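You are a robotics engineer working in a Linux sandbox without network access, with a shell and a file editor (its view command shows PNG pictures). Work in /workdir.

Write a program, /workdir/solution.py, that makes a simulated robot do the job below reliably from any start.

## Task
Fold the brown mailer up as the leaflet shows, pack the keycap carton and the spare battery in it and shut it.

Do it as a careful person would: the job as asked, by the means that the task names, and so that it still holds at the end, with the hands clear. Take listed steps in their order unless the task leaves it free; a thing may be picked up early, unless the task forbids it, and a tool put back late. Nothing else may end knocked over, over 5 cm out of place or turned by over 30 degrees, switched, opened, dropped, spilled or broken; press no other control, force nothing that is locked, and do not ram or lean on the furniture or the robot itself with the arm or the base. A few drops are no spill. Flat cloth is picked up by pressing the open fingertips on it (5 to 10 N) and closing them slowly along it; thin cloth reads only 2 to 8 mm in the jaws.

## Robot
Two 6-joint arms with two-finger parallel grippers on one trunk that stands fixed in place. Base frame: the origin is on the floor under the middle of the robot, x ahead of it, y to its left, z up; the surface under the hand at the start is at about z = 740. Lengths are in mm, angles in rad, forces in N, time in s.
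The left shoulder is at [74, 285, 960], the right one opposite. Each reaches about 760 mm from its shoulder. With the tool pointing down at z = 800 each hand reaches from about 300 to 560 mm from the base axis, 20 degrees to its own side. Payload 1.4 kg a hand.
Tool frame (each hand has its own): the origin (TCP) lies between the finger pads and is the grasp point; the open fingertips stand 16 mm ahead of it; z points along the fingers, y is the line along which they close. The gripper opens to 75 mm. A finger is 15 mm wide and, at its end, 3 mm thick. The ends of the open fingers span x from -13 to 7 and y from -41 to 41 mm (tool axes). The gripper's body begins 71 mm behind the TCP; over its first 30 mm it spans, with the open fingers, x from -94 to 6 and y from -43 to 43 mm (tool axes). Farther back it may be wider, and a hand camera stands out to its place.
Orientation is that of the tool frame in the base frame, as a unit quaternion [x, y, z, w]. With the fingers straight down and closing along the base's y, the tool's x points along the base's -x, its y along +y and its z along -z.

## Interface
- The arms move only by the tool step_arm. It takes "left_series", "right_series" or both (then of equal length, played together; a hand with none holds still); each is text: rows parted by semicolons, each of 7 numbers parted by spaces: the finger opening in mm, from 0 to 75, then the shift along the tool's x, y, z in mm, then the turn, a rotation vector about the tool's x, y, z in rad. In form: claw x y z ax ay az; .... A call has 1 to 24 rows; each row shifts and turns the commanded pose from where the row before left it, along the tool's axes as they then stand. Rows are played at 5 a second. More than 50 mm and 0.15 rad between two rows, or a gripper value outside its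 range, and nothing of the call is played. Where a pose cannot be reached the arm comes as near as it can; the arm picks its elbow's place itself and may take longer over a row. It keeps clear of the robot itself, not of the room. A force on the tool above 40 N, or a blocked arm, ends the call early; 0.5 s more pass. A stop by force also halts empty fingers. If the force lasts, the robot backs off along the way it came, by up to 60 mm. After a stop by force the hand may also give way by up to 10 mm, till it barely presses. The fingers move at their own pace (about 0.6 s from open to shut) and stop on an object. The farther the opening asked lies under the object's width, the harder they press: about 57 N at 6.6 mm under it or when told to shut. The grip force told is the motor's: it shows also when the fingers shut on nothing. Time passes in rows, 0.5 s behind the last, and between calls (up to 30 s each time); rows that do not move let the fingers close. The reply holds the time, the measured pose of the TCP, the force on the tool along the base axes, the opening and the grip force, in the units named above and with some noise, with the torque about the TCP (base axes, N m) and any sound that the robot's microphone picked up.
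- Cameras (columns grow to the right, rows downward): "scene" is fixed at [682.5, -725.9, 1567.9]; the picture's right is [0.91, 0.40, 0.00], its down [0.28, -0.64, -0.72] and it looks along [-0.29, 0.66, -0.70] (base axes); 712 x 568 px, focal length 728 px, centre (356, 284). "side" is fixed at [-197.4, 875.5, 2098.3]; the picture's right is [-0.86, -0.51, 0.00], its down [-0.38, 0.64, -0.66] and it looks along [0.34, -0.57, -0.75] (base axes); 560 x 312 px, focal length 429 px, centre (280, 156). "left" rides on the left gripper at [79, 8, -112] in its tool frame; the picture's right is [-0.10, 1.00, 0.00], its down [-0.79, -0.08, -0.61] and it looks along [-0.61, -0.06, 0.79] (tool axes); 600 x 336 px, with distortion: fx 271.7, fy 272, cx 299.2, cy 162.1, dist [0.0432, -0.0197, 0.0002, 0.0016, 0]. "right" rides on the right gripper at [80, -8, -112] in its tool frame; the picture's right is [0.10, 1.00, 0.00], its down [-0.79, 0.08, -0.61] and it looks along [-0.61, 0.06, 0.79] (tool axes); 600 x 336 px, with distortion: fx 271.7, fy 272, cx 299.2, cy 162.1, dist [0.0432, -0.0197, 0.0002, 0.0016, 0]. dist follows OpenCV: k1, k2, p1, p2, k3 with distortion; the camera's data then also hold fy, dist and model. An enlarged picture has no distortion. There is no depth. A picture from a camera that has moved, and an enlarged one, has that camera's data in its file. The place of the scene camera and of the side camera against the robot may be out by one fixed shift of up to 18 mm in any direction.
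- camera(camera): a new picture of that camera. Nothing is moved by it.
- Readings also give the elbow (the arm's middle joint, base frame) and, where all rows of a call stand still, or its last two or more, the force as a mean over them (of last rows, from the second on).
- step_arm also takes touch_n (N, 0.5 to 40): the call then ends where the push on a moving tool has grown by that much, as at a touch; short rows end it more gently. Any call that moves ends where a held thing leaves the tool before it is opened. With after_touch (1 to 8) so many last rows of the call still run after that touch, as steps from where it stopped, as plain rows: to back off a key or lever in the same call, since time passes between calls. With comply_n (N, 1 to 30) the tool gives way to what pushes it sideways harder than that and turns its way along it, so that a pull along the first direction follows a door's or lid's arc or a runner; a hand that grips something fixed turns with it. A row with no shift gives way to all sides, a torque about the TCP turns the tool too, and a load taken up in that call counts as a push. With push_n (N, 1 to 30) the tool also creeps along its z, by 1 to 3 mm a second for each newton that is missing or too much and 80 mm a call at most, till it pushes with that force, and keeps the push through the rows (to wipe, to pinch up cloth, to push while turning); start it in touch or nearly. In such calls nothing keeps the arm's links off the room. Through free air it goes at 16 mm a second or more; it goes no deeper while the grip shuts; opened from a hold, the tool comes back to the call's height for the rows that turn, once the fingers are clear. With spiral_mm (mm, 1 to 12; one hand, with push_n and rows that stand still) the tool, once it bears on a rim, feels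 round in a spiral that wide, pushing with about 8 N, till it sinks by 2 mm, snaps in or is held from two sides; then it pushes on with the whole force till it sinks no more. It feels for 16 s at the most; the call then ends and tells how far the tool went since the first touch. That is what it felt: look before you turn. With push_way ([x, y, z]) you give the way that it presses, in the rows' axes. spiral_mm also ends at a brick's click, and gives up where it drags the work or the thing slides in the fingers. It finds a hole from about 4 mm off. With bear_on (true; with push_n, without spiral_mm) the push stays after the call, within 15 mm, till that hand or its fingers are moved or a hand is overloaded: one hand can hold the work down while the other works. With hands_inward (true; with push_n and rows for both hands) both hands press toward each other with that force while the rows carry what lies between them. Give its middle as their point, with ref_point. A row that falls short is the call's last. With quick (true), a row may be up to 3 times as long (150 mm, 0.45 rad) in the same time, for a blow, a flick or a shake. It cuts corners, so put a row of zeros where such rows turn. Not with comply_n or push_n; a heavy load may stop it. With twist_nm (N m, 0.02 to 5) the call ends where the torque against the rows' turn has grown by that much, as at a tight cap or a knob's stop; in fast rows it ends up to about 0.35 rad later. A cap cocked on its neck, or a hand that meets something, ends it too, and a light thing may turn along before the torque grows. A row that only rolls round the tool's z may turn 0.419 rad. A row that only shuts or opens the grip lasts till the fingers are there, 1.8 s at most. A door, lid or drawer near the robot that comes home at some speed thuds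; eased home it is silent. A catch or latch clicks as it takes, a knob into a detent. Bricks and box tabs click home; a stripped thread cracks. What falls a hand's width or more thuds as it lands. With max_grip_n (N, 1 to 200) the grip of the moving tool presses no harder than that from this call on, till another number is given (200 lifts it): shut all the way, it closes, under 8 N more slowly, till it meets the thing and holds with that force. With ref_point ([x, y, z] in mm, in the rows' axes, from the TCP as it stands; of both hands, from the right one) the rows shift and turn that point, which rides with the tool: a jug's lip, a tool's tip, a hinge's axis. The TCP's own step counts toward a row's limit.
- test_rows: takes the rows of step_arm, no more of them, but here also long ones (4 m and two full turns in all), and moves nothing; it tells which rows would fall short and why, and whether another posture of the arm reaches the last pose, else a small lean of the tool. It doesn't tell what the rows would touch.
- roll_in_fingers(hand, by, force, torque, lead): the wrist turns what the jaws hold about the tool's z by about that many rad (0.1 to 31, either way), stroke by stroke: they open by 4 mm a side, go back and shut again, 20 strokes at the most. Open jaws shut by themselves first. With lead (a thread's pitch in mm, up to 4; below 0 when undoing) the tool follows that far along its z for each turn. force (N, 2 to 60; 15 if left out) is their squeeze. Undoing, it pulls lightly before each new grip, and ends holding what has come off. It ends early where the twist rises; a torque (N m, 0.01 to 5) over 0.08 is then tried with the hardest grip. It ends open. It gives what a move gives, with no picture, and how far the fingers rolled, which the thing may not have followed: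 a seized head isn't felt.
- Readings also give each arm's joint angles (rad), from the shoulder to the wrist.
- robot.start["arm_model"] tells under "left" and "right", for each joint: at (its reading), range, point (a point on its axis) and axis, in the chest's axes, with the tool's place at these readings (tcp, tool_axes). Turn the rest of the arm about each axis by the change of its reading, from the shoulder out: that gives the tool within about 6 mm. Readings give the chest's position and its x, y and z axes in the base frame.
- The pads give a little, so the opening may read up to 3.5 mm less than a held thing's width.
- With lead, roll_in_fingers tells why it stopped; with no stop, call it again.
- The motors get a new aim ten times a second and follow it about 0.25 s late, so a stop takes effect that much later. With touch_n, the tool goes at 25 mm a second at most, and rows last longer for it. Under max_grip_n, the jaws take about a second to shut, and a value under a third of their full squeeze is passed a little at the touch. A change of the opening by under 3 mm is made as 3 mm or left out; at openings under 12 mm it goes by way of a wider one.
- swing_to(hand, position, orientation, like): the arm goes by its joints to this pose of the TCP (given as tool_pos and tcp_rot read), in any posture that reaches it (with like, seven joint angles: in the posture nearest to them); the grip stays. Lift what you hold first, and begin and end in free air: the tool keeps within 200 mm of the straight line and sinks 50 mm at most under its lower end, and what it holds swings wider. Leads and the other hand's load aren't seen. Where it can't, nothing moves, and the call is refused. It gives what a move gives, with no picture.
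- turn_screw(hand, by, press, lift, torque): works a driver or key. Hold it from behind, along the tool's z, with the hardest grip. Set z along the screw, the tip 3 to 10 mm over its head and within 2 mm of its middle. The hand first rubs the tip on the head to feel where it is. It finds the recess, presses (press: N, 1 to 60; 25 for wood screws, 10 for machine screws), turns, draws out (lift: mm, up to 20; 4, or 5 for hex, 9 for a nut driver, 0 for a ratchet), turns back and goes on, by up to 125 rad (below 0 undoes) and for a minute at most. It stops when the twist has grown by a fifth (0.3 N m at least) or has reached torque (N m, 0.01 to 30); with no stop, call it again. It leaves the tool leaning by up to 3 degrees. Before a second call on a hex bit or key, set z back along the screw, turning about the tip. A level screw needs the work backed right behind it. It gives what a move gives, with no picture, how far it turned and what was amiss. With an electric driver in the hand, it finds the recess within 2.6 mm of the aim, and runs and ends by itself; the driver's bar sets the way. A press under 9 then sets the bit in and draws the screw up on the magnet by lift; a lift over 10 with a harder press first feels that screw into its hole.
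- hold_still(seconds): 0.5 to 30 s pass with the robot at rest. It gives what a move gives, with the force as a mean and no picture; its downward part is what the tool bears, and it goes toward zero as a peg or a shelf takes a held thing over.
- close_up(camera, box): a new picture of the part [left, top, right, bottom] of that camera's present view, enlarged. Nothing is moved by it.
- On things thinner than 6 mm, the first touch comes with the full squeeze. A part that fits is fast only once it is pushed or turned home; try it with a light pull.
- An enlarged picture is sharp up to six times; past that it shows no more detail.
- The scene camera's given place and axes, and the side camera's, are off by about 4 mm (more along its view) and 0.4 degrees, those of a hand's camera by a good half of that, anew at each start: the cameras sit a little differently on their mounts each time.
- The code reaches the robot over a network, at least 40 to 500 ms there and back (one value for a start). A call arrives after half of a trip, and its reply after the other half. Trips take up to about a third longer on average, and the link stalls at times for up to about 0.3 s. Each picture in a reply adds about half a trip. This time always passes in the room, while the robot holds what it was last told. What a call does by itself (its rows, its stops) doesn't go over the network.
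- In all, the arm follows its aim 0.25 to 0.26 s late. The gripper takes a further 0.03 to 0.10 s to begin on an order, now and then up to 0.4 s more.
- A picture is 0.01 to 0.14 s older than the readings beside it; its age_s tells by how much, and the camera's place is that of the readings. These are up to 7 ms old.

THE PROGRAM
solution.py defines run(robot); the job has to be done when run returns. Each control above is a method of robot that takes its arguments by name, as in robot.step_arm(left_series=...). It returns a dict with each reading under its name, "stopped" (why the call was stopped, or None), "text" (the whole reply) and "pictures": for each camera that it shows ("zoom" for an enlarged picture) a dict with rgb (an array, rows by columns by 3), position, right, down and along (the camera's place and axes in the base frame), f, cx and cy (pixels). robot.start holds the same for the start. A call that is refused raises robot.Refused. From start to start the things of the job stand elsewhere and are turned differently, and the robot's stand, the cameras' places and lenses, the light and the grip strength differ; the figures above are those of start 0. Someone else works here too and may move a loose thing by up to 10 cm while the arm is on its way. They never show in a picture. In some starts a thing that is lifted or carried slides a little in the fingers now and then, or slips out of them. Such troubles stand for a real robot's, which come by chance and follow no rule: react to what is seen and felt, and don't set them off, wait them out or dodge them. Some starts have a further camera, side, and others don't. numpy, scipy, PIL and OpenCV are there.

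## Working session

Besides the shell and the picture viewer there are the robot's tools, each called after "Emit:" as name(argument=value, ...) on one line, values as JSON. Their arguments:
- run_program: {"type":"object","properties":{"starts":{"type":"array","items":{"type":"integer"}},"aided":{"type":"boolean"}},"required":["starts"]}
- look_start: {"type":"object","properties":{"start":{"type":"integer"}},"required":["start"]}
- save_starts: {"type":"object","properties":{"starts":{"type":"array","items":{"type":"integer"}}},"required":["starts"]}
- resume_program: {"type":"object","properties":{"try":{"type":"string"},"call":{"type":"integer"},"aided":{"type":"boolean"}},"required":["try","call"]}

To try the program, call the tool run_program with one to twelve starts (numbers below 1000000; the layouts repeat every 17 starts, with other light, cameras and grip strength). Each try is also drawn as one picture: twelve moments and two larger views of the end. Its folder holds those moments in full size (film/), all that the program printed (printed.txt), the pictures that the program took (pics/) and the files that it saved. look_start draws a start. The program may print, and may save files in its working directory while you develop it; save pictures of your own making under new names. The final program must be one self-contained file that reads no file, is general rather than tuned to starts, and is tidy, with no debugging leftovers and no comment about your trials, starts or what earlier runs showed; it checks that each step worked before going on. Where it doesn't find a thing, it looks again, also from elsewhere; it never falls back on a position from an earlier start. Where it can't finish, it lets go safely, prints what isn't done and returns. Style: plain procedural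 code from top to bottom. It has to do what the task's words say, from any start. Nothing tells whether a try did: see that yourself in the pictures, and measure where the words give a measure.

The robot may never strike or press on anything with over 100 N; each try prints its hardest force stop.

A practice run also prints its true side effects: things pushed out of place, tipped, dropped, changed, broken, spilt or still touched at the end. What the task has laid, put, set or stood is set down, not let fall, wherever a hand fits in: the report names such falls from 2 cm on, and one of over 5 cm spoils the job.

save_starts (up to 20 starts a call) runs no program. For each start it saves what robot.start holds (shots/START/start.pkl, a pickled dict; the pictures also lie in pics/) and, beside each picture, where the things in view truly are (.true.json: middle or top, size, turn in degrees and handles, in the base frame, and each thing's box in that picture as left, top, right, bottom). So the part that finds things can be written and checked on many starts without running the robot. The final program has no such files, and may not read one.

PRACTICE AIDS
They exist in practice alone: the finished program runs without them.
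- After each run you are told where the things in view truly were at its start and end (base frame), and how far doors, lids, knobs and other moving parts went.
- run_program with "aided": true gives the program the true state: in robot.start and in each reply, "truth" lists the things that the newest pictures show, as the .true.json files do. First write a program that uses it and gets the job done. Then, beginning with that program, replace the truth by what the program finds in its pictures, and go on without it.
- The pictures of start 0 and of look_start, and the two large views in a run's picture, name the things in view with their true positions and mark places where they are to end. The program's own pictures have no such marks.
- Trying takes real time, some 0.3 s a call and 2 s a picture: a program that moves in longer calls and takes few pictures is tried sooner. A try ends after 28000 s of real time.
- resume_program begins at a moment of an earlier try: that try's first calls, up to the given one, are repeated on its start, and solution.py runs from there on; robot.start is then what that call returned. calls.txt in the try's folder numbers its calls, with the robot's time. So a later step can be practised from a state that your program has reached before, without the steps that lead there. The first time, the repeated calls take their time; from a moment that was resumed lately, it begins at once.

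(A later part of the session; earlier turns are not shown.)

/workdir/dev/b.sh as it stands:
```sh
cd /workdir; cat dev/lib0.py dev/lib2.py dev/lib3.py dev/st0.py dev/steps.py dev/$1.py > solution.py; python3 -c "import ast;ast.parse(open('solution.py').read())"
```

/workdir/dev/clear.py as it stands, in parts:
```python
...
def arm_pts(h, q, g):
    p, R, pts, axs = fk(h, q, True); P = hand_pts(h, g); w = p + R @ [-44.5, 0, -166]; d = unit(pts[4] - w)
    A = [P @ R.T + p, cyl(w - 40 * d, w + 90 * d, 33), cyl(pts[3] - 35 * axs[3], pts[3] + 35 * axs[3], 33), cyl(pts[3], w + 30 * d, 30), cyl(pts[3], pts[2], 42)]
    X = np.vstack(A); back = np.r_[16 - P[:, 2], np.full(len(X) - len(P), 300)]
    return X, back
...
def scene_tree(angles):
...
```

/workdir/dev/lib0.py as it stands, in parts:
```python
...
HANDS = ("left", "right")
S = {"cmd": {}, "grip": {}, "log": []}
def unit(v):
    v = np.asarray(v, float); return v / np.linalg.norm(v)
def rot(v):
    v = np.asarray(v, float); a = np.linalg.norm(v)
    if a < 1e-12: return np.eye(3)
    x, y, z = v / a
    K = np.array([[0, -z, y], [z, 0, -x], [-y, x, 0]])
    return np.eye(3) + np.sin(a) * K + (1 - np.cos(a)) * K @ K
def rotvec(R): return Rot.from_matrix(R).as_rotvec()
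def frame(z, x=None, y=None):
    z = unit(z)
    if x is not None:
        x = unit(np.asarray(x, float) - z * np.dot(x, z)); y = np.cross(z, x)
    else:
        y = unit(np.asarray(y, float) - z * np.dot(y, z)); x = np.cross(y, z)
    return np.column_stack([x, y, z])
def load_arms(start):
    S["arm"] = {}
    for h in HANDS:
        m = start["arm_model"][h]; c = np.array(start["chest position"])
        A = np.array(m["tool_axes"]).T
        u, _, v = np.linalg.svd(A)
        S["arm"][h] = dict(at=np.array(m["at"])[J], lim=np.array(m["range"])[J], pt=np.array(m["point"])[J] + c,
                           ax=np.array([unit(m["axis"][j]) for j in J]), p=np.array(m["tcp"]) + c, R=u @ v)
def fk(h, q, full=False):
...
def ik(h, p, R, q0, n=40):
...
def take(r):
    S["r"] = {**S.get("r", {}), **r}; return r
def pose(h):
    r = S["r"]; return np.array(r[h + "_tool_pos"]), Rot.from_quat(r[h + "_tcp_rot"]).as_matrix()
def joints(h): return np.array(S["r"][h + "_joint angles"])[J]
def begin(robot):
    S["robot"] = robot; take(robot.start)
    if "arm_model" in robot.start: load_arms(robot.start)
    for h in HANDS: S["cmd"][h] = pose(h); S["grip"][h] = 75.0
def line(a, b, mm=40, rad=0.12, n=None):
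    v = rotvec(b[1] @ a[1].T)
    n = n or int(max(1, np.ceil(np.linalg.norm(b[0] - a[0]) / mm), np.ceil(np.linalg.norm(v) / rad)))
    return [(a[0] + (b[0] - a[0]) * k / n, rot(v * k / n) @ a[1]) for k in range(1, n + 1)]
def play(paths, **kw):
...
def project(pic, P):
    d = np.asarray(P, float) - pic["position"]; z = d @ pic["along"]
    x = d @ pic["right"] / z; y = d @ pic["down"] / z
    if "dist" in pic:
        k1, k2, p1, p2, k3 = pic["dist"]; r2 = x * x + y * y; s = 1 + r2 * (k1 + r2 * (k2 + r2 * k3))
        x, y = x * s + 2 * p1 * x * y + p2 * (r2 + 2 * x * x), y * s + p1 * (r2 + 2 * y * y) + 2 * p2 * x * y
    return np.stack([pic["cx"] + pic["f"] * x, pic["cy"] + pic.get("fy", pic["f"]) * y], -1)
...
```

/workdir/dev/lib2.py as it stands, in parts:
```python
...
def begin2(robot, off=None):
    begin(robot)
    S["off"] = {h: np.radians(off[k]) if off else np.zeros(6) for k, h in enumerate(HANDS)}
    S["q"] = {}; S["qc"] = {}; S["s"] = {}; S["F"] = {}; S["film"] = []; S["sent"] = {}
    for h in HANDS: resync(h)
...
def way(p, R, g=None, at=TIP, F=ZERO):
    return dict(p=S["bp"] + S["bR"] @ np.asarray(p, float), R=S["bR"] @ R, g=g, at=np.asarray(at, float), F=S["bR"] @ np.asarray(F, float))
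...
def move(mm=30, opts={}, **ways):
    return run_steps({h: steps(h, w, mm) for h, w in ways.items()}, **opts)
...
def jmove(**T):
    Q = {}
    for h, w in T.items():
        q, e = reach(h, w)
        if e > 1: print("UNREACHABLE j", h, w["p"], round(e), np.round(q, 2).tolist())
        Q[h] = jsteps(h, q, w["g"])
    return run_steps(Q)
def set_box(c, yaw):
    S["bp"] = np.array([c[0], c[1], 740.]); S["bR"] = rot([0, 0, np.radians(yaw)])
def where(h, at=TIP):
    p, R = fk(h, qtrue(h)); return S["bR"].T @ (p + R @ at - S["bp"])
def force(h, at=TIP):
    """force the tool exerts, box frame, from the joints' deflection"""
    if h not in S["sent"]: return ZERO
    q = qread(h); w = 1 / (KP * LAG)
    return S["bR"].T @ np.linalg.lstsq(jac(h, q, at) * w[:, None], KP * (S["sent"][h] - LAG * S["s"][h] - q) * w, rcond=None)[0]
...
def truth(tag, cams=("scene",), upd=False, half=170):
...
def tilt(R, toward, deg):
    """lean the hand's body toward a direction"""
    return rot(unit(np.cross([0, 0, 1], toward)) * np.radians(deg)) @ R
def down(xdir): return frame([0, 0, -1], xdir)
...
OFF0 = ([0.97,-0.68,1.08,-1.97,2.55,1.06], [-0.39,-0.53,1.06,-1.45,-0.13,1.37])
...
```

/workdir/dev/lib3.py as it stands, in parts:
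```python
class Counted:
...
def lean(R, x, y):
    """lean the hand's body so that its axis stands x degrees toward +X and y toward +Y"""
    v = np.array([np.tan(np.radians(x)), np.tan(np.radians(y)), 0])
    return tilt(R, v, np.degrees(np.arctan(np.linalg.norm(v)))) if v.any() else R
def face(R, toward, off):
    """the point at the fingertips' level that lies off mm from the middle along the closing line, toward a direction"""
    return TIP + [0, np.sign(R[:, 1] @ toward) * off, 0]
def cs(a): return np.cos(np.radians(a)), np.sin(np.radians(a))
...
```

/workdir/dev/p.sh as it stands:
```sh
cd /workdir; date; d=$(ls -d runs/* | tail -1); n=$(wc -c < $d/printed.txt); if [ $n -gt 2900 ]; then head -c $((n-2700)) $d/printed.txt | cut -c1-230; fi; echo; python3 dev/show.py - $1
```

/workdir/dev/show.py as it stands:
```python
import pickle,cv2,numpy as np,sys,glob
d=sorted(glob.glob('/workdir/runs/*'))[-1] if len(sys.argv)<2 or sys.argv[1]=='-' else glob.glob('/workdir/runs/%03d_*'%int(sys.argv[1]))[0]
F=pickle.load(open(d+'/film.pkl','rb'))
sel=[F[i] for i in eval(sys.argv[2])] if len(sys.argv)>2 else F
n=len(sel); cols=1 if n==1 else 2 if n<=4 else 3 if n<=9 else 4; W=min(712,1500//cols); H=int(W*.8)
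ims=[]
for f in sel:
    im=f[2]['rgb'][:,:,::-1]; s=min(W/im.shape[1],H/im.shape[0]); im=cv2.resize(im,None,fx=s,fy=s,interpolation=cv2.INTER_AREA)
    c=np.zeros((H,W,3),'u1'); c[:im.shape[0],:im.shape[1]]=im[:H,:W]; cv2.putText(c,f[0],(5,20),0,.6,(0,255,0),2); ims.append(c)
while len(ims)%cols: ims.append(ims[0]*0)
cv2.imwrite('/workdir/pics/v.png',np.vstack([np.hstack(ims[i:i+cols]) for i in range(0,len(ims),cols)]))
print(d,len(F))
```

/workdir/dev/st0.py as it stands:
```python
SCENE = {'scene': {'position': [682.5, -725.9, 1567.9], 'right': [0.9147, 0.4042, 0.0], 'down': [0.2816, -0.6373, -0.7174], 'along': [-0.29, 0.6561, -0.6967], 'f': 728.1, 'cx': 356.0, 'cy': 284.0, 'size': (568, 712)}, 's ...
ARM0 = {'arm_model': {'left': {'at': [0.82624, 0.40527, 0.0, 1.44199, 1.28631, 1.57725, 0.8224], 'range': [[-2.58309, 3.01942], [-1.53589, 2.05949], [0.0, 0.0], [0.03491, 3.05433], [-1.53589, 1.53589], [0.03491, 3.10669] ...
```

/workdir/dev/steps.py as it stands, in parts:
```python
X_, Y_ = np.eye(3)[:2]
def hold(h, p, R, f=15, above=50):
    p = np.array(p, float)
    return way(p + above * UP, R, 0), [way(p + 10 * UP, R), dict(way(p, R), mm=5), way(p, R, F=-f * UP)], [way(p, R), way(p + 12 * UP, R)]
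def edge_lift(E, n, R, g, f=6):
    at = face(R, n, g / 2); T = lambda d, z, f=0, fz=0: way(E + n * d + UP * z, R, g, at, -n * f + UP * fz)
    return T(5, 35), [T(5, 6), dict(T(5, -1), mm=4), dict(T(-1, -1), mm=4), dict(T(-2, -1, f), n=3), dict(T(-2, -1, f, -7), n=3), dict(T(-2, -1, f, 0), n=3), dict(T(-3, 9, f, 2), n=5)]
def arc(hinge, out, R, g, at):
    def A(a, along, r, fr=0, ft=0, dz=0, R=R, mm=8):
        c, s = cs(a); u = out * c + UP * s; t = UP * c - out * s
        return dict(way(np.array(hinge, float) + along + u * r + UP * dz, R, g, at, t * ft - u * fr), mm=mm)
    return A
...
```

```bash
cd /workdir; cat > dev/e17.py <<'E'
def fw():
    r = take(S["robot"].camera(camera="right")); return [t["now"] for t in r["truth"] if t["name"].endswith("front wall")][0]
def run(robot):
    begin2(Counted(robot), OFF0); set_box([358.5, -97.5], -88.6)
    RL = tilt(down([-.3, -1, 0]), [-1, .3, 0], 35); PL = np.array([-10, 35, 2.]); h0, h1, h2 = hold("left", PL, RL)
    K = lambda f: way(PL, RL, F=[0, -f, -16])
    def trial(l0, g, f, follow=0, top=20):
        R = lean(down(X_), 0, l0); at = face(R, -Y_, g / 2)
        a0, a1 = edge_lift(np.array([42, -114.7, 0]), -Y_, R, g, f); A = arc([42, -54, 0], -Y_, R, g, at)
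        move(right=[a0] + a1[:3]); move(left=[dict(K(f - 4), n=3)], right=a1[3:6]); out = []
        for a in range(4, top + 1, 4):
            move(right=[A(a, 0, 58.5, f, min(3.5, a / 5), -1, R=lean(down(X_), 0, l0 + follow * a), mm=2)]); p = where("right", at); F = force("right", at); w = fw()
            out.append("\n   %d: FW %.1f r%.1f z%.1f (edge z %.1f) F(%.1f,%.1f,%.1f)" % (a, w, np.hypot(p[1] + 54, p[2]), p[2], 60.7 * cs(w)[1], *F))
            if F[1] < f / 2: break
        print(l0, g, f, follow, " ".join(out))
        move(left=[K(0)], right=[A(12, 0, 62), A(12, 0, 72), a0]); truth("rest", ("right",))
    R = lean(down(X_), 0, -4)
    jmove(left=h0, right=way([42, -124, 30], R, 62, face(R, -Y_, 31))); move(left=h1)
    trial(-4, 62, 6.5); trial(-4, 62, 6.5, .8); trial(-4, 62, 10, 0, 36)
E
sh dev/b.sh e17
```

```text
(no output)
```

Emit:
run_program(starts=[0], aided=true)

```text
start 0: the program ran to its end; ended at 49 s after 52 calls; force stops 0; side effects: spares box is still touched; picture: runs/031_start0/film.png
truly, at the start (base frame, mm): brown mailer middle [357.0, -96.0, 741.0], turned -88.0 degrees; keycap carton middle [335.0, -398.0, 748.0], turned -5.0 degrees; brown mailer inside top [361.0, -96.0, 743.0], turned -88.0 degrees; spare battery middle [322.0, 237.0, 749.0], turned -27.0 degrees; brown mailer left front ear middle [271.0, 10.0, 741.0], turned to -0.0 degrees (shut 90.0, open 0.0); brown mailer left outer wall middle [354.0, 23.0, 741.0], turned to -0.0 degrees (shut 90.0, open 0.0); brown mailer left wall top middle [353.0, 56.0, 741.0], turned to 0.0 degrees (shut 90.0, open 0.0); brown mailer left inner wall middle [352.0, 90.0, 741.0], turned to 0.0 degrees (shut 90.0, open 0.0); brown mailer front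 wall middle [273.0, -99.0, 741.0], turned to 0.0 degrees (shut 90.0, open 0.0); brown mailer left back ear middle [437.0, 15.0, 741.0], turned to 0.0 degrees (shut 90.0, open 0.0); brown mailer back wall middle [442.0, -94.0, 741.0], turned to -0.0 degrees (shut 90.0, open 0.0); brown mailer right front ear middle [277.0, -207.0, 741.0], turned to -0.0 degrees (shut 90.0, open 0.0); brown mailer left lid wing middle [522.0, 8.0, 741.0], turned to 0.0 degrees (shut 90.0, open 0.0); brown mailer right outer wall middle [360.0, -215.0, 741.0], turned to -0.0 degrees (shut 90.0, open 0.0); brown mailer lid middle [524.0, -92.0, 741.0], turned to -0.0 degrees (shut 90.0, open 0.0); brown mailer right back ear middle [443.0, -203.0, 741.0], turned to 0.0 degrees (shut 90.0, open 0.0)
truly, at the end (base frame, mm): brown mailer middle [361.0, -98.0, 741.0], turned -86.0 degrees; keycap carton middle [335.0, -398.0, 748.0], turned -5.0 degrees; brown mailer inside top [365.0, -98.0, 743.0], turned -86.0 degrees; spare battery middle [322.0, 237.0, 749.0], turned -27.0 degrees; brown mailer back wall middle [446.0, -92.0, 742.0], turned to 0.1 degrees (shut 90.0, open 0.0); brown mailer front wall middle [278.0, -104.0, 746.0], turned to 8.4 degrees (shut 90.0, open 0.0); brown mailer right front ear middle [287.0, -213.0, 746.0], turned to 0.0 degrees (shut 90.0, open 0.0); brown mailer left back ear middle [436.0, 16.0, 742.0], turned to 0.0 degrees (shut 90.0, open 0.0); brown mailer left outer wall middle [353.0, 21.0, 742.0], turned to 0.1 degrees (shut 90.0, open 0.0); brown mailer lid middle [528.0, -86.0, 742.0], turned to -0.0 degrees (shut 90.0, open 0.0); brown mailer right outer wall middle [370.0, -217.0, 742.0], turned to 0.2 degrees (shut 90.0, open 0.0); brown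 mailer right back ear middle [452.0, -200.0, 742.0], turned to 0.0 degrees (shut 90.0, open 0.0); brown mailer left wall top middle [350.0, 54.0, 742.0], turned to -0.0 degrees (shut 90.0, open 0.0); brown mailer left front ear middle [271.0, 4.0, 746.0], turned to 0.0 degrees (shut 90.0, open 0.0); brown mailer left lid wing middle [521.0, 13.0, 742.0], turned to 0.0 degrees (shut 90.0, open 0.0); brown mailer right wall top middle [372.0, -251.0, 742.0], turned to -0.0 degrees (shut 90.0, open 0.0)
truly, parts that move: brown mailer left front ear turns from 90 (shut) to 0 (open) degrees: -0 at the start, -0 to -0 on the way, 0 at the end; brown mailer left outer wall turns from 90 (shut) to 0 (open) degrees: -0 at the start, -0 to 0.1 on the way, 0.1 at the end; brown mailer left wall top turns from 90 (shut) to 0 (open) degrees: 0 at the start, 0 to 0 on the way, -0 at the end; brown mailer left inner wall turns from 90 (shut) to 0 (open) degrees: 0 at the start, 0 to 0 on the way, 0 at the end; brown mailer front wall turns from 90 (shut) to 0 (open) degrees: 0 at the start, 0 to 28.4 on the way, 8.4 at the end; brown mailer left back ear turns from 90 (shut) to 0 (open) degrees: 0 at the start, 0 to 0 on the way, 0 at the end; brown mailer back wall turns from 90 (shut) to 0 (open) degrees: -0 at the start, -0 to 0.8 on the way, 0.1 at the end; brown mailer right front ear turns from 90 (shut) to 0 (open) degrees: -0 at the start, -0 to -0 on the way, 0 at the end
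-4 62 6.5 0 
   4: FW 1.9 r56.6 z2.2 (edge z 2.0) F(-0.2,6.3,1.7) 
   8: FW 5.8 r56.7 z6.4 (edge z 6.1) F(-0.2,6.4,2.0) 
   12: FW 8.8 r56.6 z9.6 (edge z 9.3) F(-0.3,6.5,2.8) 
   16: FW 12.0 r56.3 z13.6 (edge z 12.6) F(-0.4,6.8,3.0) 
   20: FW 14.5 r56.6 z17.6 (edge z 15.2) F(-0.5,7.0,2.4)
[rest t=18 #16] box [-0.5 -0.5  1. ] yaw -88 tilt 0  | L [-12.2  37.    1.4] [  0.1  -0.8 -15.3] R [ 41.8 -90.2  37.7] [ 0.2  0.4 -1. ]
-4 62 6.5 0.8 
   4: FW 2.2 r56.1 z2.4 (edge z 2.3) F(-0.3,5.8,0.7) 
   8: FW 5.7 r56.1 z6.0 (edge z 6.0) F(-0.4,6.2,1.4) 
   12: FW 9.4 r56.1 z9.9 (edge z 9.9) F(-0.3,6.3,2.6) 
   16: FW 12.3 r56.3 z13.4 (edge z 12.9) F(-0.4,6.8,3.2) 
   20: FW 14.6 r55.8 z16.9 (edge z 15.3) F(-0.5,7.1,2.6)
[rest t=31 #30] box [-0.5  1.5  1. ] yaw -87 tilt 0  | L [-12.5  38.8   1.4] [  0.3  -1.  -15.6] R [ 42.4 -88.4  35.4] [-0.2 -0.5  2.5]
-4 62 10 0 
   4: FW 1.4 r52.7 z1.8 (edge z 1.5) F(-0.4,9.0,2.1) 
   8: FW 5.3 r52.8 z6.1 (edge z 5.6) F(-0.4,9.2,1.9) 
   12: FW 8.9 r52.4 z9.8 (edge z 9.4) F(-0.5,9.2,2.6) 
   16: FW 12.8 r51.7 z14.1 (edge z 13.4) F(-0.7,9.4,2.2) 
   20: FW 15.0 r52.4 z17.4 (edge z 15.7) F(-0.6,9.4,2.5) 
   24: FW 17.0 r52.2 z19.5 (edge z 17.7) F(-0.8,9.2,3.0) 
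   28: FW 19.2 r52.3 z21.9 (edge z 20.0) F(-0.8,9.0,3.6) 
   32: FW 24.5 r52.5 z25.9 (edge z 25.2) F(-0.8,9.0,2.2) 
   36: FW 28.4 r52.5 z29.2 (edge z 28.9) F(-0.8,8.9,1.9)
[rest t=48 #52] box [0.6 2.5 1. ] yaw -86 tilt 0 FW=8 | L [-11.7  39.4   1.5] [  0.1  -1.1 -15.7] R [ 42.5 -89.2  36.5] [-0.1 -0.1  1.2]
```

```bash
cd /workdir; cat > dev/lib4.py <<'E'
KP = np.array([80., 80, 80, 10, 10, 10])
LAG = np.radians([0.3, 0.67, 0.6, 0.4, 0.43, 0.36])
TIP = np.array([0., 0, 16])
ZERO = np.zeros(3)
X_, Y_, UP = np.eye(3)
def qread(h): return ik(h, *pose(h), joints(h))[0]
def qtrue(h): return qread(h) + S["off"][h]
def resync(h):
    S["q"][h] = qtrue(h); S["qc"][h] = S["q"][h].copy(); S["s"][h] = np.zeros(6); S["F"][h] = ZERO; S["cmd"][h] = pose(h)
def begin2(robot, off=None):
    begin(robot)
    S["off"] = {h: np.radians(off[k]) if off else np.zeros(6) for k, h in enumerate(HANDS)}
    S["q"] = {}; S["qc"] = {}; S["s"] = {}; S["F"] = {}; S["film"] = []; S["sent"] = {}; S["side"] = 1; S["ang"] = {}
    for h in HANDS: resync(h)
def hand(role): return role if role in HANDS else HANDS[(S["side"] > 0) == (role == "work")]
def jac(h, q, at):
    p, R, pts, axs = fk(h, q, True)
    return np.cross(axs, (p + R @ at - pts) / 1000)
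def axes(): return S["bR"] * [S["side"], 1, 1]
def way(p, R, g=None, at=TIP, F=ZERO, **more):
    B = axes(); D = np.array([1, S["side"], 1])
    return dict(p=S["bp"] + B @ np.asarray(p, float), R=B @ R * D, g=g, at=np.asarray(at, float) * D, F=B @ np.asarray(F, float), **more)
def steps(h, ways, mm, rad=0.11):
    out = []; q = S["q"][h]; F0 = S["F"][h]; g0 = S["grip"][h]
    for w in ways:
        g1 = g0 if w["g"] is None else w["g"]
        p0, R0 = fk(h, q); at0 = w["at"] + [0, np.sign(w["at"][1]) * (g0 - g1) / 2 * w.get("pad", 0), 0]; p0 = p0 + R0 @ at0; v = rotvec(w["R"] @ R0.T)
        n = w.get("n") or int(max(1, np.ceil(np.linalg.norm(w["p"] - p0) / w.get("mm", mm) - .05), np.ceil(np.linalg.norm(v) / rad), np.ceil(np.linalg.norm(w["F"] - F0) / 4), np.ceil(abs(g1 - g0) / 25)))
        for k in range(1, n + 1):
            t = k / n; R = rot(v * t) @ R0; p = p0 + (w["p"] - p0) * t; F = F0 + (w["F"] - F0) * t; at = at0 + (w["at"] - at0) * t
            q, e = ik(h, p - R @ at, R, q)
            if e > 1 and k == n: print("UNREACHABLE", h, axes().T @ (p - S["bp"]), round(e), np.round(q, 2).tolist())
            out.append((q, jac(h, q, at) @ F / KP, g0 + (g1 - g0) * t, F))
        F0 = w["F"]; g0 = g1
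    return out
def run_steps(Q, **kw):
    n = max(len(s) for s in Q.values()); rows = {h: [] for h in Q}
    for k in range(n):
        new = {}
        for h, st in Q.items():
            q, dq, g, F = st[min(k, len(st) - 1)]; lim = S["arm"][h]["lim"]
            S["s"][h] = np.clip(S["s"][h] + (q + dq - S["qc"][h]) / 0.002, -1, 1)
            S["q"][h] = q; S["qc"][h] = q + dq; S["F"][h] = F
            S["sent"][h] = np.clip(q + dq + LAG * S["s"][h] - S["off"][h], lim[:, 0] + .01, lim[:, 1] - .01)
            new[h] = (rows[h][-1] if rows[h] else S["cmd"][h], fk(h, S["sent"][h]), g)
        m = max(len(line(a, b, 48, .145)) for a, b, g in new.values())
        for h, (a, b, g) in new.items(): rows[h] += [w + (g,) for w in line(a, b, n=m)]
    ok = play(rows, **kw)
    if not ok:
        for h in Q: resync(h)
    return ok
def move(mm=30, opts={}, **ways):
    return run_steps({hand(r): steps(hand(r), w, mm) for r, w in ways.items()}, **opts)
def jsteps(h, q1, g=None):
    q0 = S["q"][h]; n = 1; g = S["grip"][h] if g is None else g
    while True:
        qs = [q0 + (q1 - q0) * k / n for k in range(n + 1)]; P = [fk(h, q) for q in qs]
        if all(np.linalg.norm(a[0] - b[0]) < 40 and np.linalg.norm(rotvec(a[1].T @ b[1])) < 0.125 for a, b in zip(P, P[1:])): return [(q, np.zeros(6), g, ZERO) for q in qs[1:]]
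        n += 1
def seed(h, p):
    b = S["arm"][h]["pt"][0]; a = np.arctan2(p[1] - b[1], p[0] - b[0]) * S["arm"][h]["ax"][0][2]
    return np.array([a, .8, 1.5, .7, 1.57, 0])
def reach(h, w):
    return ik(h, w["p"] - w["R"] @ w["at"], w["R"], seed(h, w["p"]), 100)
def jmove(**T):
    Q = {}
    for r, w in T.items():
        h = hand(r); q, e = reach(h, w)
        if e > 1: print("UNREACHABLE j", h, w["p"], round(e), np.round(q, 2).tolist())
        Q[h] = jsteps(h, q, w["g"])
    return run_steps(Q)
def set_box(c, yaw):
    S["bp"] = np.array([c[0], c[1], 740.]); S["bR"] = rot([0, 0, np.radians(yaw)])
def where(role, at=TIP):
    h = hand(role); p, R = fk(h, qtrue(h)); return axes().T @ (p + R @ (at * [1, S["side"], 1]) - S["bp"])
def force(role, at=TIP):
    h = hand(role)
    if h not in S["sent"]: return ZERO
    q = qread(h); w = 1 / (KP * LAG)
    return axes().T @ np.linalg.lstsq(jac(h, q, at * [1, S["side"], 1]) * w[:, None], KP * (S["sent"][h] - LAG * S["s"][h] - q) * w, rcond=None)[0]
def tilt(R, toward, deg): return rot(unit(np.cross(UP, toward)) * np.radians(deg)) @ R
def hdir(deg): return np.array([np.cos(np.radians(deg)), np.sin(np.radians(deg)), 0])
def down(xdir): return frame(-UP, xdir)
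def lean(R, x, y):
    v = np.array([np.tan(np.radians(x)), np.tan(np.radians(y)), 0])
    return tilt(R, v, np.degrees(np.arctan(np.linalg.norm(v)))) if v.any() else R
def ori(roll, x=0, y=0): return lean(down(hdir(roll)), x, y)
def face(R, toward, off): return TIP + [0, np.sign(R[:, 1] @ toward) * off, 0]
def cs(a): return np.cos(np.radians(a)), np.sin(np.radians(a))
def wait(s): take(S["robot"].hold_still(seconds=s))
# ---- practice only
NAMES = {"front wall": "front", "back wall": "back", "lid": "lid", "tuck flap": "tuck"}
for k, w in (("L", "left"), ("R", "right")):
    NAMES.update({w + " front ear": "fear" + k, w + " back ear": "bear" + k, w + " lid wing": "wing" + k, w + " outer wall": "outer" + k, w + " wall top": "top" + k, w + " inner wall": "inner" + k})
def truth(tag, cams=("work",), upd=True, half=130, at=TIP):
    T = {}
    for c in cams:
        if c in ("scene", "side"):
            pic = SCENE[c]
            P = S["bp"] + S["bR"] @ [0, 10, 60]; u, v = project(pic, P); H, W = pic["size"]
            s = half * pic["f"] / np.dot(P - pic["position"], pic["along"]); w = s * W / H
            u = np.clip(u, w, W - w); v = np.clip(v, s, H - s)
            r = S["robot"].close_up(camera=c, box=[float(u - w), float(v - s), float(u + w), float(v + s)]); im = r["pictures"]["zoom"]
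        else:
            c = hand(c); r = S["robot"].camera(camera=c); im = r["pictures"][c]
        take(r); S["film"].append((tag, c, im, r.get("truth"), {h: (joints(h), pose(h), S["r"][h + "_grip_width"]) for h in HANDS}))
        for t in r.get("truth", []): T[t["name"]] = t
    b = T.get("brown mailer"); s = ""
    if b:
        y0 = np.degrees(np.arctan2(S["bR"][1, 0], S["bR"][0, 0]))
        s = "box %s %+.0f%s" % ((S["bR"].T @ (np.array(b["centre"]) + [*BIAS[:2], -1] - S["bp"])).round().astype(int), b["yaw"] + BIAS[2] - y0, " tilt %.0f" % b["tilt"] if b["tilt"] > .5 else "")
        if upd: set_box(np.array(b["centre"][:2]) + BIAS[:2], b["yaw"] + BIAS[2])
    A = {NAMES.get(n[13:], n): t["now"] for n, t in sorted(T.items()) if "now" in t}; S["ang"].update(A)
    save(S.get("calls", 0)); I = lambda v: " ".join("%.0f" % x for x in v)
    print("[%s t=%.0f #%d]" % (tag, S["r"]["t"], S.get("calls", 0)), s, " ".join("%s=%.0f" % a for a in A.items() if abs(a[1]) > 1), "| H %s (%s) W %s (%s)" % (I(where("hold")), I(force("hold")), I(where("work", at)), " ".join("%.1f" % x for x in force("work", at))))
    pickle.dump(S["film"], open("film.pkl", "wb"))
    return T
def expect(**a): pass
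OFF0 = ([0.97,-0.68,1.08,-1.97,2.55,1.06], [-0.39,-0.53,1.06,-1.45,-0.13,1.37])
BIAS = np.array([1.5, -1.5, -.6])
class Counted:
    def __init__(s, r): s.r = r; s.start = r.start; s.Refused = r.Refused
    def __getattr__(s, n):
        f = getattr(s.r, n)
        def g(*a, **k):
            o = f(*a, **k); S["calls"] = S.get("calls", 0) + 1
            for l in o.get("text", "").split("\n"):
                if any(w in l.lower() for w in ("click", "thud", "sound", "heard")): print("  SOUND", l[:150])
            return o
        return g
def save(name):
    pickle.dump({k: v for k, v in S.items() if k not in ("robot", "film")}, open("ck_%s.pkl" % name, "wb"))
def load(robot, run, name):
    S.update(pickle.load(open(__import__("glob").glob("/workdir/runs/%03d_*" % run)[0] + "/ck_%s.pkl" % name, "rb"))); S["robot"] = Counted(robot); S["film"] = []
    d = [np.linalg.norm(np.array(robot.start[h + "_tool_pos"]) - pose(h)[0]).round(1) for h in HANDS]; take(robot.start)
    if max(d) > 2: print("resumed off", d)
E
cat > dev/dry.py <<'E'
import sys
for f in ('lib0','lib4','st0','box','clear','steps'): exec(open('/workdir/dev/%s.py'%f).read())
load_arms(ARM0)
def dry_start(c=(358.5,-97.5), yaw=-88.6, ang={}):
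    S.update(off={h: np.zeros(6) for h in HANDS}, q={h: S["arm"][h]["at"].copy() for h in HANDS}, F={h: ZERO for h in HANDS}, grip={h: 75 for h in HANDS}, side=1, ang=dict(ang), sent={}); set_box(c, yaw)
def dry_load(run, name):
    S.update(pickle.load(open(__import__("glob").glob("/workdir/runs/%03d_*" % run)[0] + "/ck_%s.pkl" % name, "rb")))
FREE = 30
def run_steps(Q, **kw):
    n = max(len(s) for s in Q.values()); lim = {}; near = {}; gp = (999, 0); zmin = xmin = 999
    tree, N = scene_tree({k: round(v) for k, v in S["ang"].items()})
    for k in range(n):
        for h, st in Q.items():
            q, dq, g, F = st[min(k, len(st) - 1)]; S["q"][h] = q; S["F"][h] = F; S["grip"][h] = g
        if k % 2 and k < n - 1: continue
        X = {}
        for h in HANDS:
            q = S["q"][h]; Xw, back = arm_pts(h, q, 2 * round(S["grip"][h] / 2)); X[h] = (Xw - S["bp"]) @ S["bR"]
            if h not in Q: continue
            L = S["arm"][h]["lim"]; m = np.minimum(q - L[:, 0], L[:, 1] - q); lim[h] = min(lim.get(h, (9, 0)), (m.min(), m.argmin()))
            zmin = min(zmin, X[h][back > 80, 2].min()); low = Xw[Xw[:, 2] < 915]; xmin = min(xmin, low[:, 0].min() if len(low) else 999)
            if tree:
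                d, i = tree.query(X[h][back > FREE], distance_upper_bound=16); ok = np.isfinite(d)
                for p in set(N[i[ok]]): key = h[0] + ":" + p; near[key] = min(near.get(key, (99,)), (d[ok][N[i[ok]] == p].min() - 1.5, k))
        gp = min(gp, (cKDTree(X["left"]).query(X["right"], distance_upper_bound=80)[0].min(), k))
    import inspect
    print("  line %d rows %d" % (inspect.stack()[2].lineno, n), " ".join("%s-lim%.2f(j%d)" % (h[0], *v) for h, v in lim.items() if v[0] < .25), "gap%.0f@%d" % gp if gp[0] < 45 else "", "z%.0f" % zmin if zmin < 30 else "", "x%.0f" % xmin if xmin < 200 else "", " ".join("%s %.0f@%d" % (k, *v) for k, v in sorted(near.items(), key=lambda t: t[1]) if v[0] < 10))
    return True
def truth(tag, *a, **k): print("[%s]" % tag)
def wait(s): pass
def expect(**a): S["ang"].update({(k + ("R" if S["side"] > 0 else "L") if k not in PANELS else k): v for k, v in a.items()})
def qtrue(h): return S["q"][h]
E
cat > dev/b.sh <<'E'
cd /workdir; cat dev/lib0.py dev/lib4.py dev/st0.py dev/steps.py dev/$1.py > solution.py; python3 -c "import ast;ast.parse(open('solution.py').read())"
E
cp dev/steps.py dev/steps_old.py
cat > dev/steps.py <<'E'
def hold(p, R, f=15, above=50):
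    p = np.array(p, float)
    return way(p + above * UP, R, 0), [way(p + 10 * UP, R), way(p, R, mm=5), way(p, R, F=-f * UP)], [way(p, R), way(p + 12 * UP, R)]
def edge_lift(E, n, R, g, f):
    at = face(R, n, g / 2); T = lambda d, z, f=0, fz=0, **k: way(E + n * d + UP * z, R, g, at, -n * f + UP * fz, **k)
    return T(8, 35), [T(8, 6), T(8, -1, mm=4), T(-1, -1, mm=4)], [T(-2, -1, f, -2, n=4), T(-2, -1, f, -7, n=3), T(-2, -1, f, 0, n=3)]
def arc(hinge, out, R, g, toward, pad=True):
    def A(a, along, r, fr=0, ft=0, dz=0, R=R, g=g, mm=8):
        c, s = cs(a); u = out * c + UP * s; t = UP * c - out * s
        return way(np.array(hinge, float) + along + u * r + UP * dz, R, g, face(R, toward, g / 2 if pad else g / 2 + 2.5), t * ft - u * fr, mm=mm, pad=1)
    return A
def front_wall():
    RH = tilt(down([-.3, -1, 0]), [-1, .3, 0], 35); PH = np.array([-10, 38, 2.]); h0, h1, h2 = hold(PH, RH, 16)
    K = lambda f: way(PH, RH, F=[0, -f, -16], n=4)
    R = ori(0, 0, -5); R1 = ori(0, 30, -5); a0, a1, a2 = edge_lift(np.array([35, -114.7, 0]), -Y_, R, 62, 11)
    jmove(hold=h0, work=a0); move(hold=h1, work=a1[:1]); move(work=a1[1:]); move(hold=[K(7)], work=a2)
    A = arc([35, -54, 0], -Y_, R, 62, -Y_)
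    move(work=[A(a, 0, 58, 11, min(4.5, a / 4), -1, mm=2) for a in (8, 18, 30, 40)]); expect(front=35); truth("front 40", upd=False)
    move(hold=[K(2)], work=[A(55, 0, 59, 6, 4.5, -3, mm=4), A(70, 5 * X_, 60, 1, 4.5, -12, mm=5), A(90, 20 * X_, 48, 0, 5, R=R1, g=40)]); expect(front=90); truth("front 90", upd=False)
    expect(front=130); move(work=[A(120, 20 * X_, 50, 0, 5, R=R1, g=34), A(146, 20 * X_, 52, 0, 12, R=R1, g=34)]); truth("front pressed", ("work", "scene"), upd=False)
    wait(12); truth("front held", upd=False)
    expect(front=90); move(hold=[K(0)], work=[A(130, 20 * X_, 52, 0, 2, R=R1, g=34), A(100, 20 * X_, 52, R=R1, g=34), A(80, 20 * X_, 52, R=R1, g=34), A(80, 20 * X_, 100, R=R1, g=34, mm=20)]); truth("front rest")
    move(hold=h2 + [way([-30, 30, 90], RH)], work=[way([150, -20, 120], R1)])
def back_wall():
    n = np.array([.335, .942, 0]); e = np.array([.942, -.335, 0])
    RH = ori(180, -20, -18); PH = np.array([-8, -16, 2.]); h0, h1, h2 = hold(PH, RH, 16)
    R = tilt(tilt(down(e), e, 10), n, 5); a0, a1, a2 = edge_lift(np.array([92, 208.4, 0]), n, R, 62, 6)
    jmove(hold=way(PH - 80 * RH[:, 2] + [0, 20, 0], RH, 0), work=a0); move(hold=[way(PH - 12 * RH[:, 2] + [0, 4, 0], RH)] + h1[1:], work=a1[:1])
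    A = arc([0, 54, 0], Y_, R, 62, n)
    move(work=a1[1:] + a2 + [A(a, 91 * X_, 151, 6, 1.7, -2, mm=4) for a in (10, 25, 38)]); expect(back=35); truth("back peak", upd=False)
    expect(back=8); move(work=[A(22, 91 * X_, 153, 1, .5, -2), A(15, 94 * X_, 162), A(15, 105 * X_, 168)])
    truth("back lifted")
    R0 = tilt(down(e), e, 35); R1 = ori(0, 35, 0); R2 = ori(0, 35, 22)
    A = arc([0, 54, 0], Y_, R0, 0, -Y_, False)
    move(work=[A(20, 110 * X_, 180, mm=20), A(8, 105 * X_, 170, dz=-16, mm=15), A(8, 85 * X_, 160, dz=-16), A(8, 83 * X_, 158, 4, 0, -16)])
    expect(back=0); move(work=[A(25, 83 * X_, 156, 4, 1.5, -16, mm=6), A(45, 83 * X_, 154, 3, 1.5, -16), A(60, 83 * X_, 152, 2, 1.5, -16, mm=12),
                A(75, 83 * X_, 135, 1, 1.5, R=R1, mm=12), A(90, 83 * X_, 130, 1, 1.5, R=R2, mm=12), A(105, 80 * X_, 115, 1, 1.7, R=R2, mm=12), A(115, 70 * X_, 85, 1, 2.3, R=R2, mm=12), A(122, 62 * X_, 55, 1, 3.5, R=R2, mm=12), A(146, 62 * X_, 55, 0, 13, R=R2)])
    truth("back pressed", ("work", "scene"), upd=False)
    wait(12); truth("back held", upd=False)
    move(work=[A(125, 62 * X_, 55, 0, 2, R=R2), A(95, 62 * X_, 55, R=R2), A(60, 62 * X_, 55, R=R2, mm=15), A(60, 170 * X_, 60, R=R2, mm=40)])
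    expect(back=88, lid=-15); move(work=[way([190, 70, 55], R1), way([190, -15, 55], ori(0, 25, 0))]); truth("back rest", ("work", "scene"))
E
cat > dev/t1.py <<'E'
exec(open('/workdir/dev/dry.py').read())
dry_start(); front_wall(); back_wall()
E
python3 dev/t1.py
```

```text
  line 16 rows 16  gap40@15   
  line 16 rows 8  gap35@0   
  line 16 rows 5  gap41@4   
  line 16 rows 10  gap40@4   
  line 18 rows 24  gap39@8   
[front 40]
  line 19 rows 12  gap36@6   
[front 90]
  line 20 rows 7     r:front 5@6
[front pressed]
[front held]
  line 22 rows 13     
[front rest]
  line 23 rows 8     
  line 28 rows 13     
  line 28 rows 10     l:front -1@6
  line 30 rows 41     
[back peak]
  line 31 rows 11 r-lim0.25(j3)    
[back lifted]
  line 35 rows 13     r:wingR 6@12
  line 36 rows 39 r-lim0.09(j3) gap20@32   
[back pressed]
[back held]
  line 40 rows 13 r-lim0.08(j3) gap25@0   
  line 41 rows 7 r-lim0.24(j3)    
[back rest]
```

```bash
cd /workdir; cat > dev/e18.py <<'E'
def run(robot):
    begin2(Counted(robot), OFF0); set_box([358.5, -97.5], -88.6)
    front_wall(); back_wall()
E
sh dev/b.sh e18
```

```text
(no output)
```

Emit:
run_program(starts=[0], aided=true)

```text
start 0: the program ran to its end; ended at 90 s after 34 calls; force stops 0; side effects: spares box is still touched; spares box flap is still touched; picture: runs/032_start0/film.png
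truly, at the start (base frame, mm): brown mailer middle [357.0, -96.0, 741.0], turned -88.0 degrees; keycap carton middle [335.0, -398.0, 748.0], turned -5.0 degrees; brown mailer inside top [361.0, -96.0, 743.0], turned -88.0 degrees; spare battery middle [322.0, 237.0, 749.0], turned -27.0 degrees; brown mailer left front ear middle [271.0, 10.0, 741.0], turned to -0.0 degrees (shut 90.0, open 0.0); brown mailer left outer wall middle [354.0, 23.0, 741.0], turned to -0.0 degrees (shut 90.0, open 0.0); brown mailer left wall top middle [353.0, 56.0, 741.0], turned to 0.0 degrees (shut 90.0, open 0.0); brown mailer left inner wall middle [352.0, 90.0, 741.0], turned to 0.0 degrees (shut 90.0, open 0.0); brown mailer front wall middle [273.0, -99.0, 741.0], turned to 0.0 degrees (shut 90.0, open 0.0); brown mailer left back ear middle [437.0, 15.0, 741.0], turned to 0.0 degrees (shut 90.0, open 0.0); brown mailer back wall middle [442.0, -94.0, 741.0], turned to -0.0 degrees (shut 90.0, open 0.0); brown mailer right front ear middle [277.0, -207.0, 741.0], turned to -0.0 degrees (shut 90.0, open 0.0); brown mailer left lid wing middle [522.0, 8.0, 741.0], turned to 0.0 degrees (shut 90.0, open 0.0); brown mailer right outer wall middle [360.0, -215.0, 741.0], turned to -0.0 degrees (shut 90.0, open 0.0); brown mailer lid middle [524.0, -92.0, 741.0], turned to -0.0 degrees (shut 90.0, open 0.0); brown mailer right back ear middle [443.0, -203.0, 741.0], turned to 0.0 degrees (shut 90.0, open 0.0)
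truly, at the end (base frame, mm): brown mailer middle [358.0, -100.0, 741.0], turned -88.0 degrees; keycap carton middle [335.0, -398.0, 748.0], turned -5.0 degrees; brown mailer inside top [362.0, -100.0, 743.0], turned -88.0 degrees; spare battery middle [322.0, 237.0, 749.0], turned -27.0 degrees; brown mailer back wall middle [389.0, -99.0, 762.0], turned to 138.6 degrees (shut 90.0, open 0.0); brown mailer front wall middle [275.0, -102.0, 750.0], turned to 16.8 degrees (shut 90.0, open 0.0); brown mailer right inner wall middle [363.0, -286.0, 742.0], turned to -0.1 degrees (shut 90.0, open 0.0); brown mailer lid middle [359.0, -100.0, 834.0], turned to -41.1 degrees (shut 90.0, open 0.0); brown mailer right wall top middle [362.0, -253.0, 742.0], turned to -0.1 degrees (shut 90.0, open 0.0); brown mailer right lid wing middle [361.0, -199.0, 834.0], turned to 1.4 degrees (shut 90.0, open 0.0); brown mailer left outer wall middle [354.0, 19.0, 741.0], turned to 0.0 degrees (shut 90.0, open 0.0); brown mailer right outer wall middle [361.0, -219.0, 742.0], turned to 0.1 degrees (shut 90.0, open 0.0); brown mailer left back ear middle [392.0, 9.0, 766.0], turned to -18.3 degrees (shut 90.0, open 0.0); brown mailer left front ear middle [273.0, 7.0, 750.0], turned to 0.0 degrees (shut 90.0, open 0.0); brown mailer right back ear middle [398.0, -206.0, 766.0], turned to -18.3 degrees (shut 90.0, open 0.0); brown mailer left lid wing middle [356.0, 0.0, 834.0], turned to -0.0 degrees (shut 90.0, open 0.0)
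truly, parts that move: brown mailer left front ear turns from 90 (shut) to 0 (open) degrees: -0 at the start, -0 to -0 on the way, 0 at the end; brown mailer left outer wall turns from 90 (shut) to 0 (open) degrees: -0 at the start, -0 to 0.6 on the way, 0 at the end; brown mailer left wall top turns from 90 (shut) to 0 (open) degrees: 0 at the start, 0 to 0 on the way, -0 at the end; brown mailer left inner wall turns from 90 (shut) to 0 (open) degrees: 0 at the start, 0 to 0 on the way, -0 at the end; brown mailer front wall turns from 90 (shut) to 0 (open) degrees: 0 at the start, 0 to 33.6 on the way, 16.8 at the end; brown mailer left back ear turns from 90 (shut) to 0 (open) degrees: 0 at the start, -38.7 to 0 on the way, -18.3 at the end; brown mailer back wall turns from 90 (shut) to 0 (open) degrees: -0 at the start, -0 to 149.6 on the way, 138.6 at the end; brown mailer right front ear turns from 90 (shut) to 0 (open) degrees: -0 at the start, -0 to -0 on the way, 0 at the end
[front 40 t=16 #6] box [1 3 0] +1 front=34 | H -13 33 -0 (-0 -7 -15) W 39 -65 37 (-0.9 10.3 -0.8)
[front 90 t=19 #8] box [2 4 0] +2 front=17 | H -12 39 1 (0 -2 -15) W 51 9 67 (-0.1 0.1 -0.5)
[front pressed t=21 #11] box [2 4 0] +2 front=17 | H -12 39 1 (0 -2 -15) W 67 47 31 (-0.3 0.4 -0.8)
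[front held t=34 #13] box [2 4 0] +2 front=17 | H -12 39 1 (0 -2 -15) W 67 49 31 (-0.5 0.4 -1.0)
[front rest t=38 #15] box [2 4 0] +2 front=17 | H -14 38 1 (1 -1 -16) W 51 -59 101 (-0.1 -0.1 0.3)
[back peak t=56 #21] box [ 2 -3  0] -2 back=2 front=17 lid=-1 | H -11 -20 4 (1 1 -19) W 82 96 84 (-0.0 -0.6 0.7)
[back lifted t=59 #23] box [ 2 -3  0] -2 back=2 front=17 lid=-1 | H -12 -17 4 (1 1 -19) W 85 197 50 (-0.2 0.5 -2.0)
[back pressed t=71 #28] box [0 0 0] +0 back=144 front=17 bearL=-20 lid=-51 bearR=-20 wingR=4 | H -12 -17 4 (1 1 -19) W 69 3 38 (-2.4 -7.0 -14.6)
[back held t=84 #30] box [0 0 0] +0 back=150 front=17 bearL=-39 lid=-59 bearR=-39 wingR=8 | H -13 -17 4 (1 1 -19) W 69 -1 33 (-1.6 -6.8 -12.3)
[back rest t=90 #34] box [0 0 0] +0 back=139 front=17 bearL=-18 lid=-41 bearR=-18 wingR=1 | H -13 -17 4 (1 1 -19) W 191 -14 56 (-0.3 0.2 -1.4)
```

```bash
cd /workdir; sh dev/p.sh "[1,3,5,8,9,12]"
```

```text
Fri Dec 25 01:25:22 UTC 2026

/workdir/runs/032_start0 13
```

View /workdir/pics/v.png

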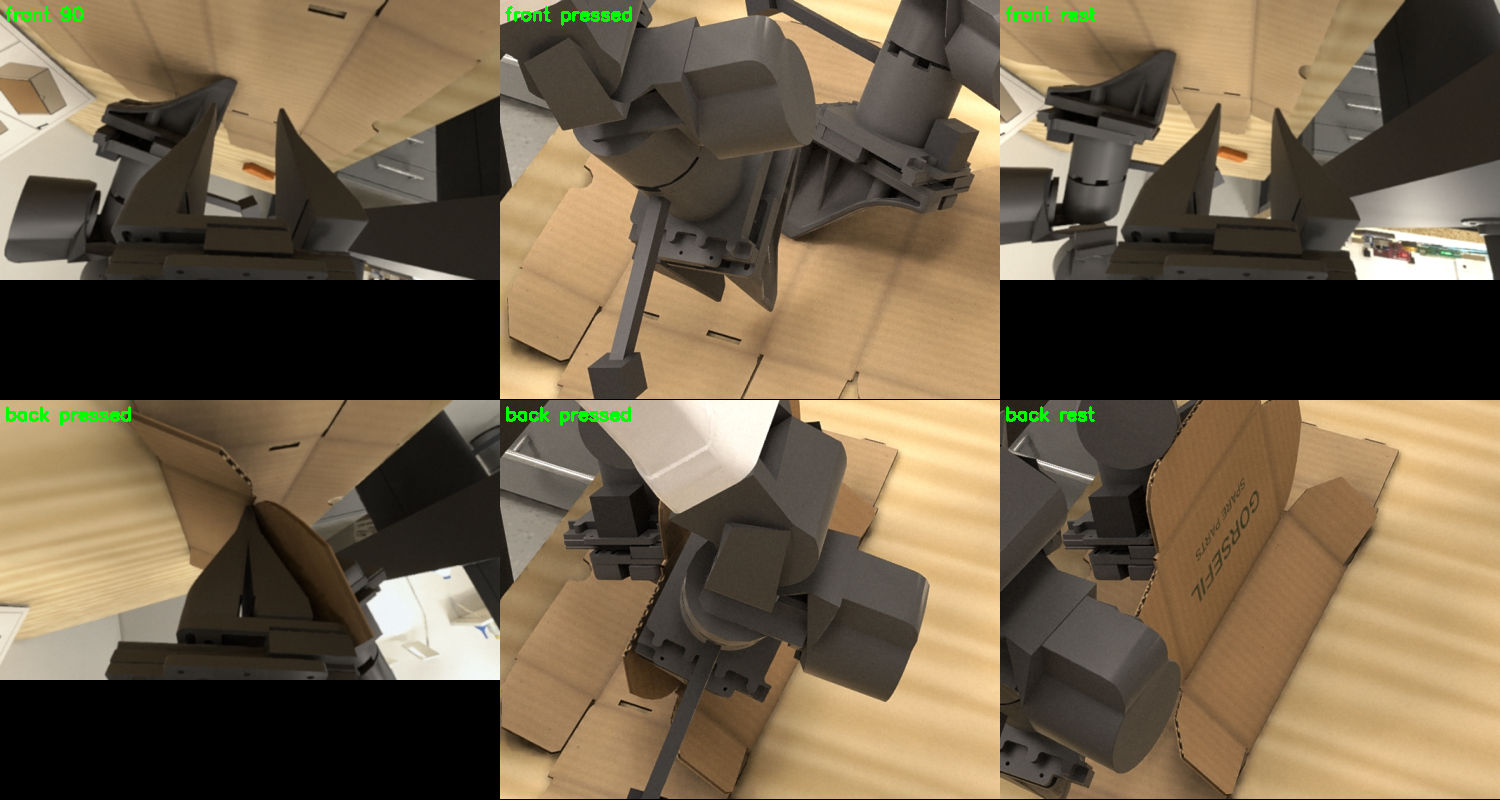

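```bash
cd /workdir; cat > dev/t2.py <<'E'
exec(open('/workdir/dev/dry.py').read())
dry_start()
for lx,ly,py in ((-20,-18,-16),(-20,-26,-16),(-30,-26,-16),(-30,-18,-16),(-10,-26,-16)):
    w=way([-8,py,3],ori(180,lx,ly),0); q,e=reach('left',w); Xw,back=arm_pts('left',q,0); X=(Xw-S['bp'])@S['bR']
    print(lx,ly,py,round(e))
    for b in (125,135,142,150):
        # the least reverse bend that clears the arm
        c,s=cs(b); H=np.array([54+61*c,1.5+61*s]); D=X[:,1:]-H; r=np.hypot(*D.T); a=np.degrees(np.arctan2(D[:,1],D[:,0]))%360
        ok=(r<160)&(np.abs(X[:,0])<np.where((r>40)&(r<90),129,77)); i=np.argmin(np.where(ok,a,999))
        ok2=(r<200)&(np.abs(X[:,0])<77); j=np.argmin(np.where(ok2,a,999))
        print('   back',b,'lid %.0f'%(a[i]-b),'at r=%.0f'%r[i],X[i],'| beyond: %.0f r=%.0f'%(a[j]-b,r[j]),X[j])
E
python3 dev/t2.py
```

```text
-20 -18 -16 0
   back 125 lid -28 at r=159 [ 34.   -1.6 208.7] | beyond: -28 r=170 [ 27.9  -2.  220.1]
   back 135 lid -39 at r=155 [ 41.7  -5.5 199.2] | beyond: -41 r=176 [ 27.9  -2.  220.1]
   back 142 lid -46 at r=155 [ 31.6 -11.4 193.5] | beyond: -49 r=181 [ 27.9  -2.  220.1]
   back 150 lid -59 at r=60 [-44.3  -0.   91.8] | beyond: -59 r=177 [ 34.   -1.6 208.7]
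-20 -26 -16 0
   back 125 lid -15 at r=154 [ 46.2 -32.4 196.3] | beyond: -19 r=173 [ 31.9 -29.9 217. ]
   back 135 lid -29 at r=158 [ 46.2 -32.4 196.3] | beyond: -32 r=177 [ 31.9 -29.9 217. ]
   back 142 lid -36 at r=157 [ 36.1 -37.6 190. ] | beyond: -41 r=182 [ 31.9 -29.9 217. ]
   back 150 lid -47 at r=95 [ 51.  -19.8 124.5] | beyond: -50 r=188 [ 31.9 -29.9 217. ]
-30 -26 -16 0
   back 125 lid -15 at r=155 [  0.3 -32.9 197.3] | beyond: -20 r=179 [ -7.3 -27.4 224.1]
   back 135 lid -29 at r=159 [  0.3 -32.9 197.3] | beyond: -33 r=184 [ -7.3 -27.4 224.1]
   back 142 lid -37 at r=97 [ 30.5 -19.8 132.4] | beyond: -42 r=178 [  0.2 -25.3 213.9]
   back 150 lid -49 at r=55 [-57.7  -9.9  86.4] | beyond: -52 r=184 [  0.2 -25.3 213.9]
-30 -18 -16 0
   back 125 lid -28 at r=157 [  4.4  -1.3 206.8] | beyond: -29 r=165 [ -4.5   1.5 215.7]
   back 135 lid -38 at r=156 [ -4.7  -7.1 199.6] | beyond: -42 r=171 [ -4.5   1.5 215.7]
   back 142 lid -47 at r=45 [-58.2   2.1  84.3] | beyond: -51 r=177 [ -4.5   1.5 215.7]
   back 150 lid -61 at r=52 [-58.2   2.1  84.3] | beyond: -61 r=52 [-58.2   2.1  84.3]
-10 -26 -16 0
   back 125 lid -17 at r=159 [ 69.6 -30.6 203.1] | beyond: -17 r=159 [ 69.6 -30.6 203.1]
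   back 135 lid -29 at r=152 [ 74.6 -31.  191.2] | beyond: -30 r=164 [ 69.6 -30.6 203.1]
   back 142 lid -38 at r=157 [ 74.6 -31.  191.2] | beyond: -39 r=168 [ 69.6 -30.6 203.1]
   back 150 lid -47 at r=84 [ 69.6 -18.3 113.6] | beyond: -49 r=174 [ 69.6 -30.6 203.1]
```

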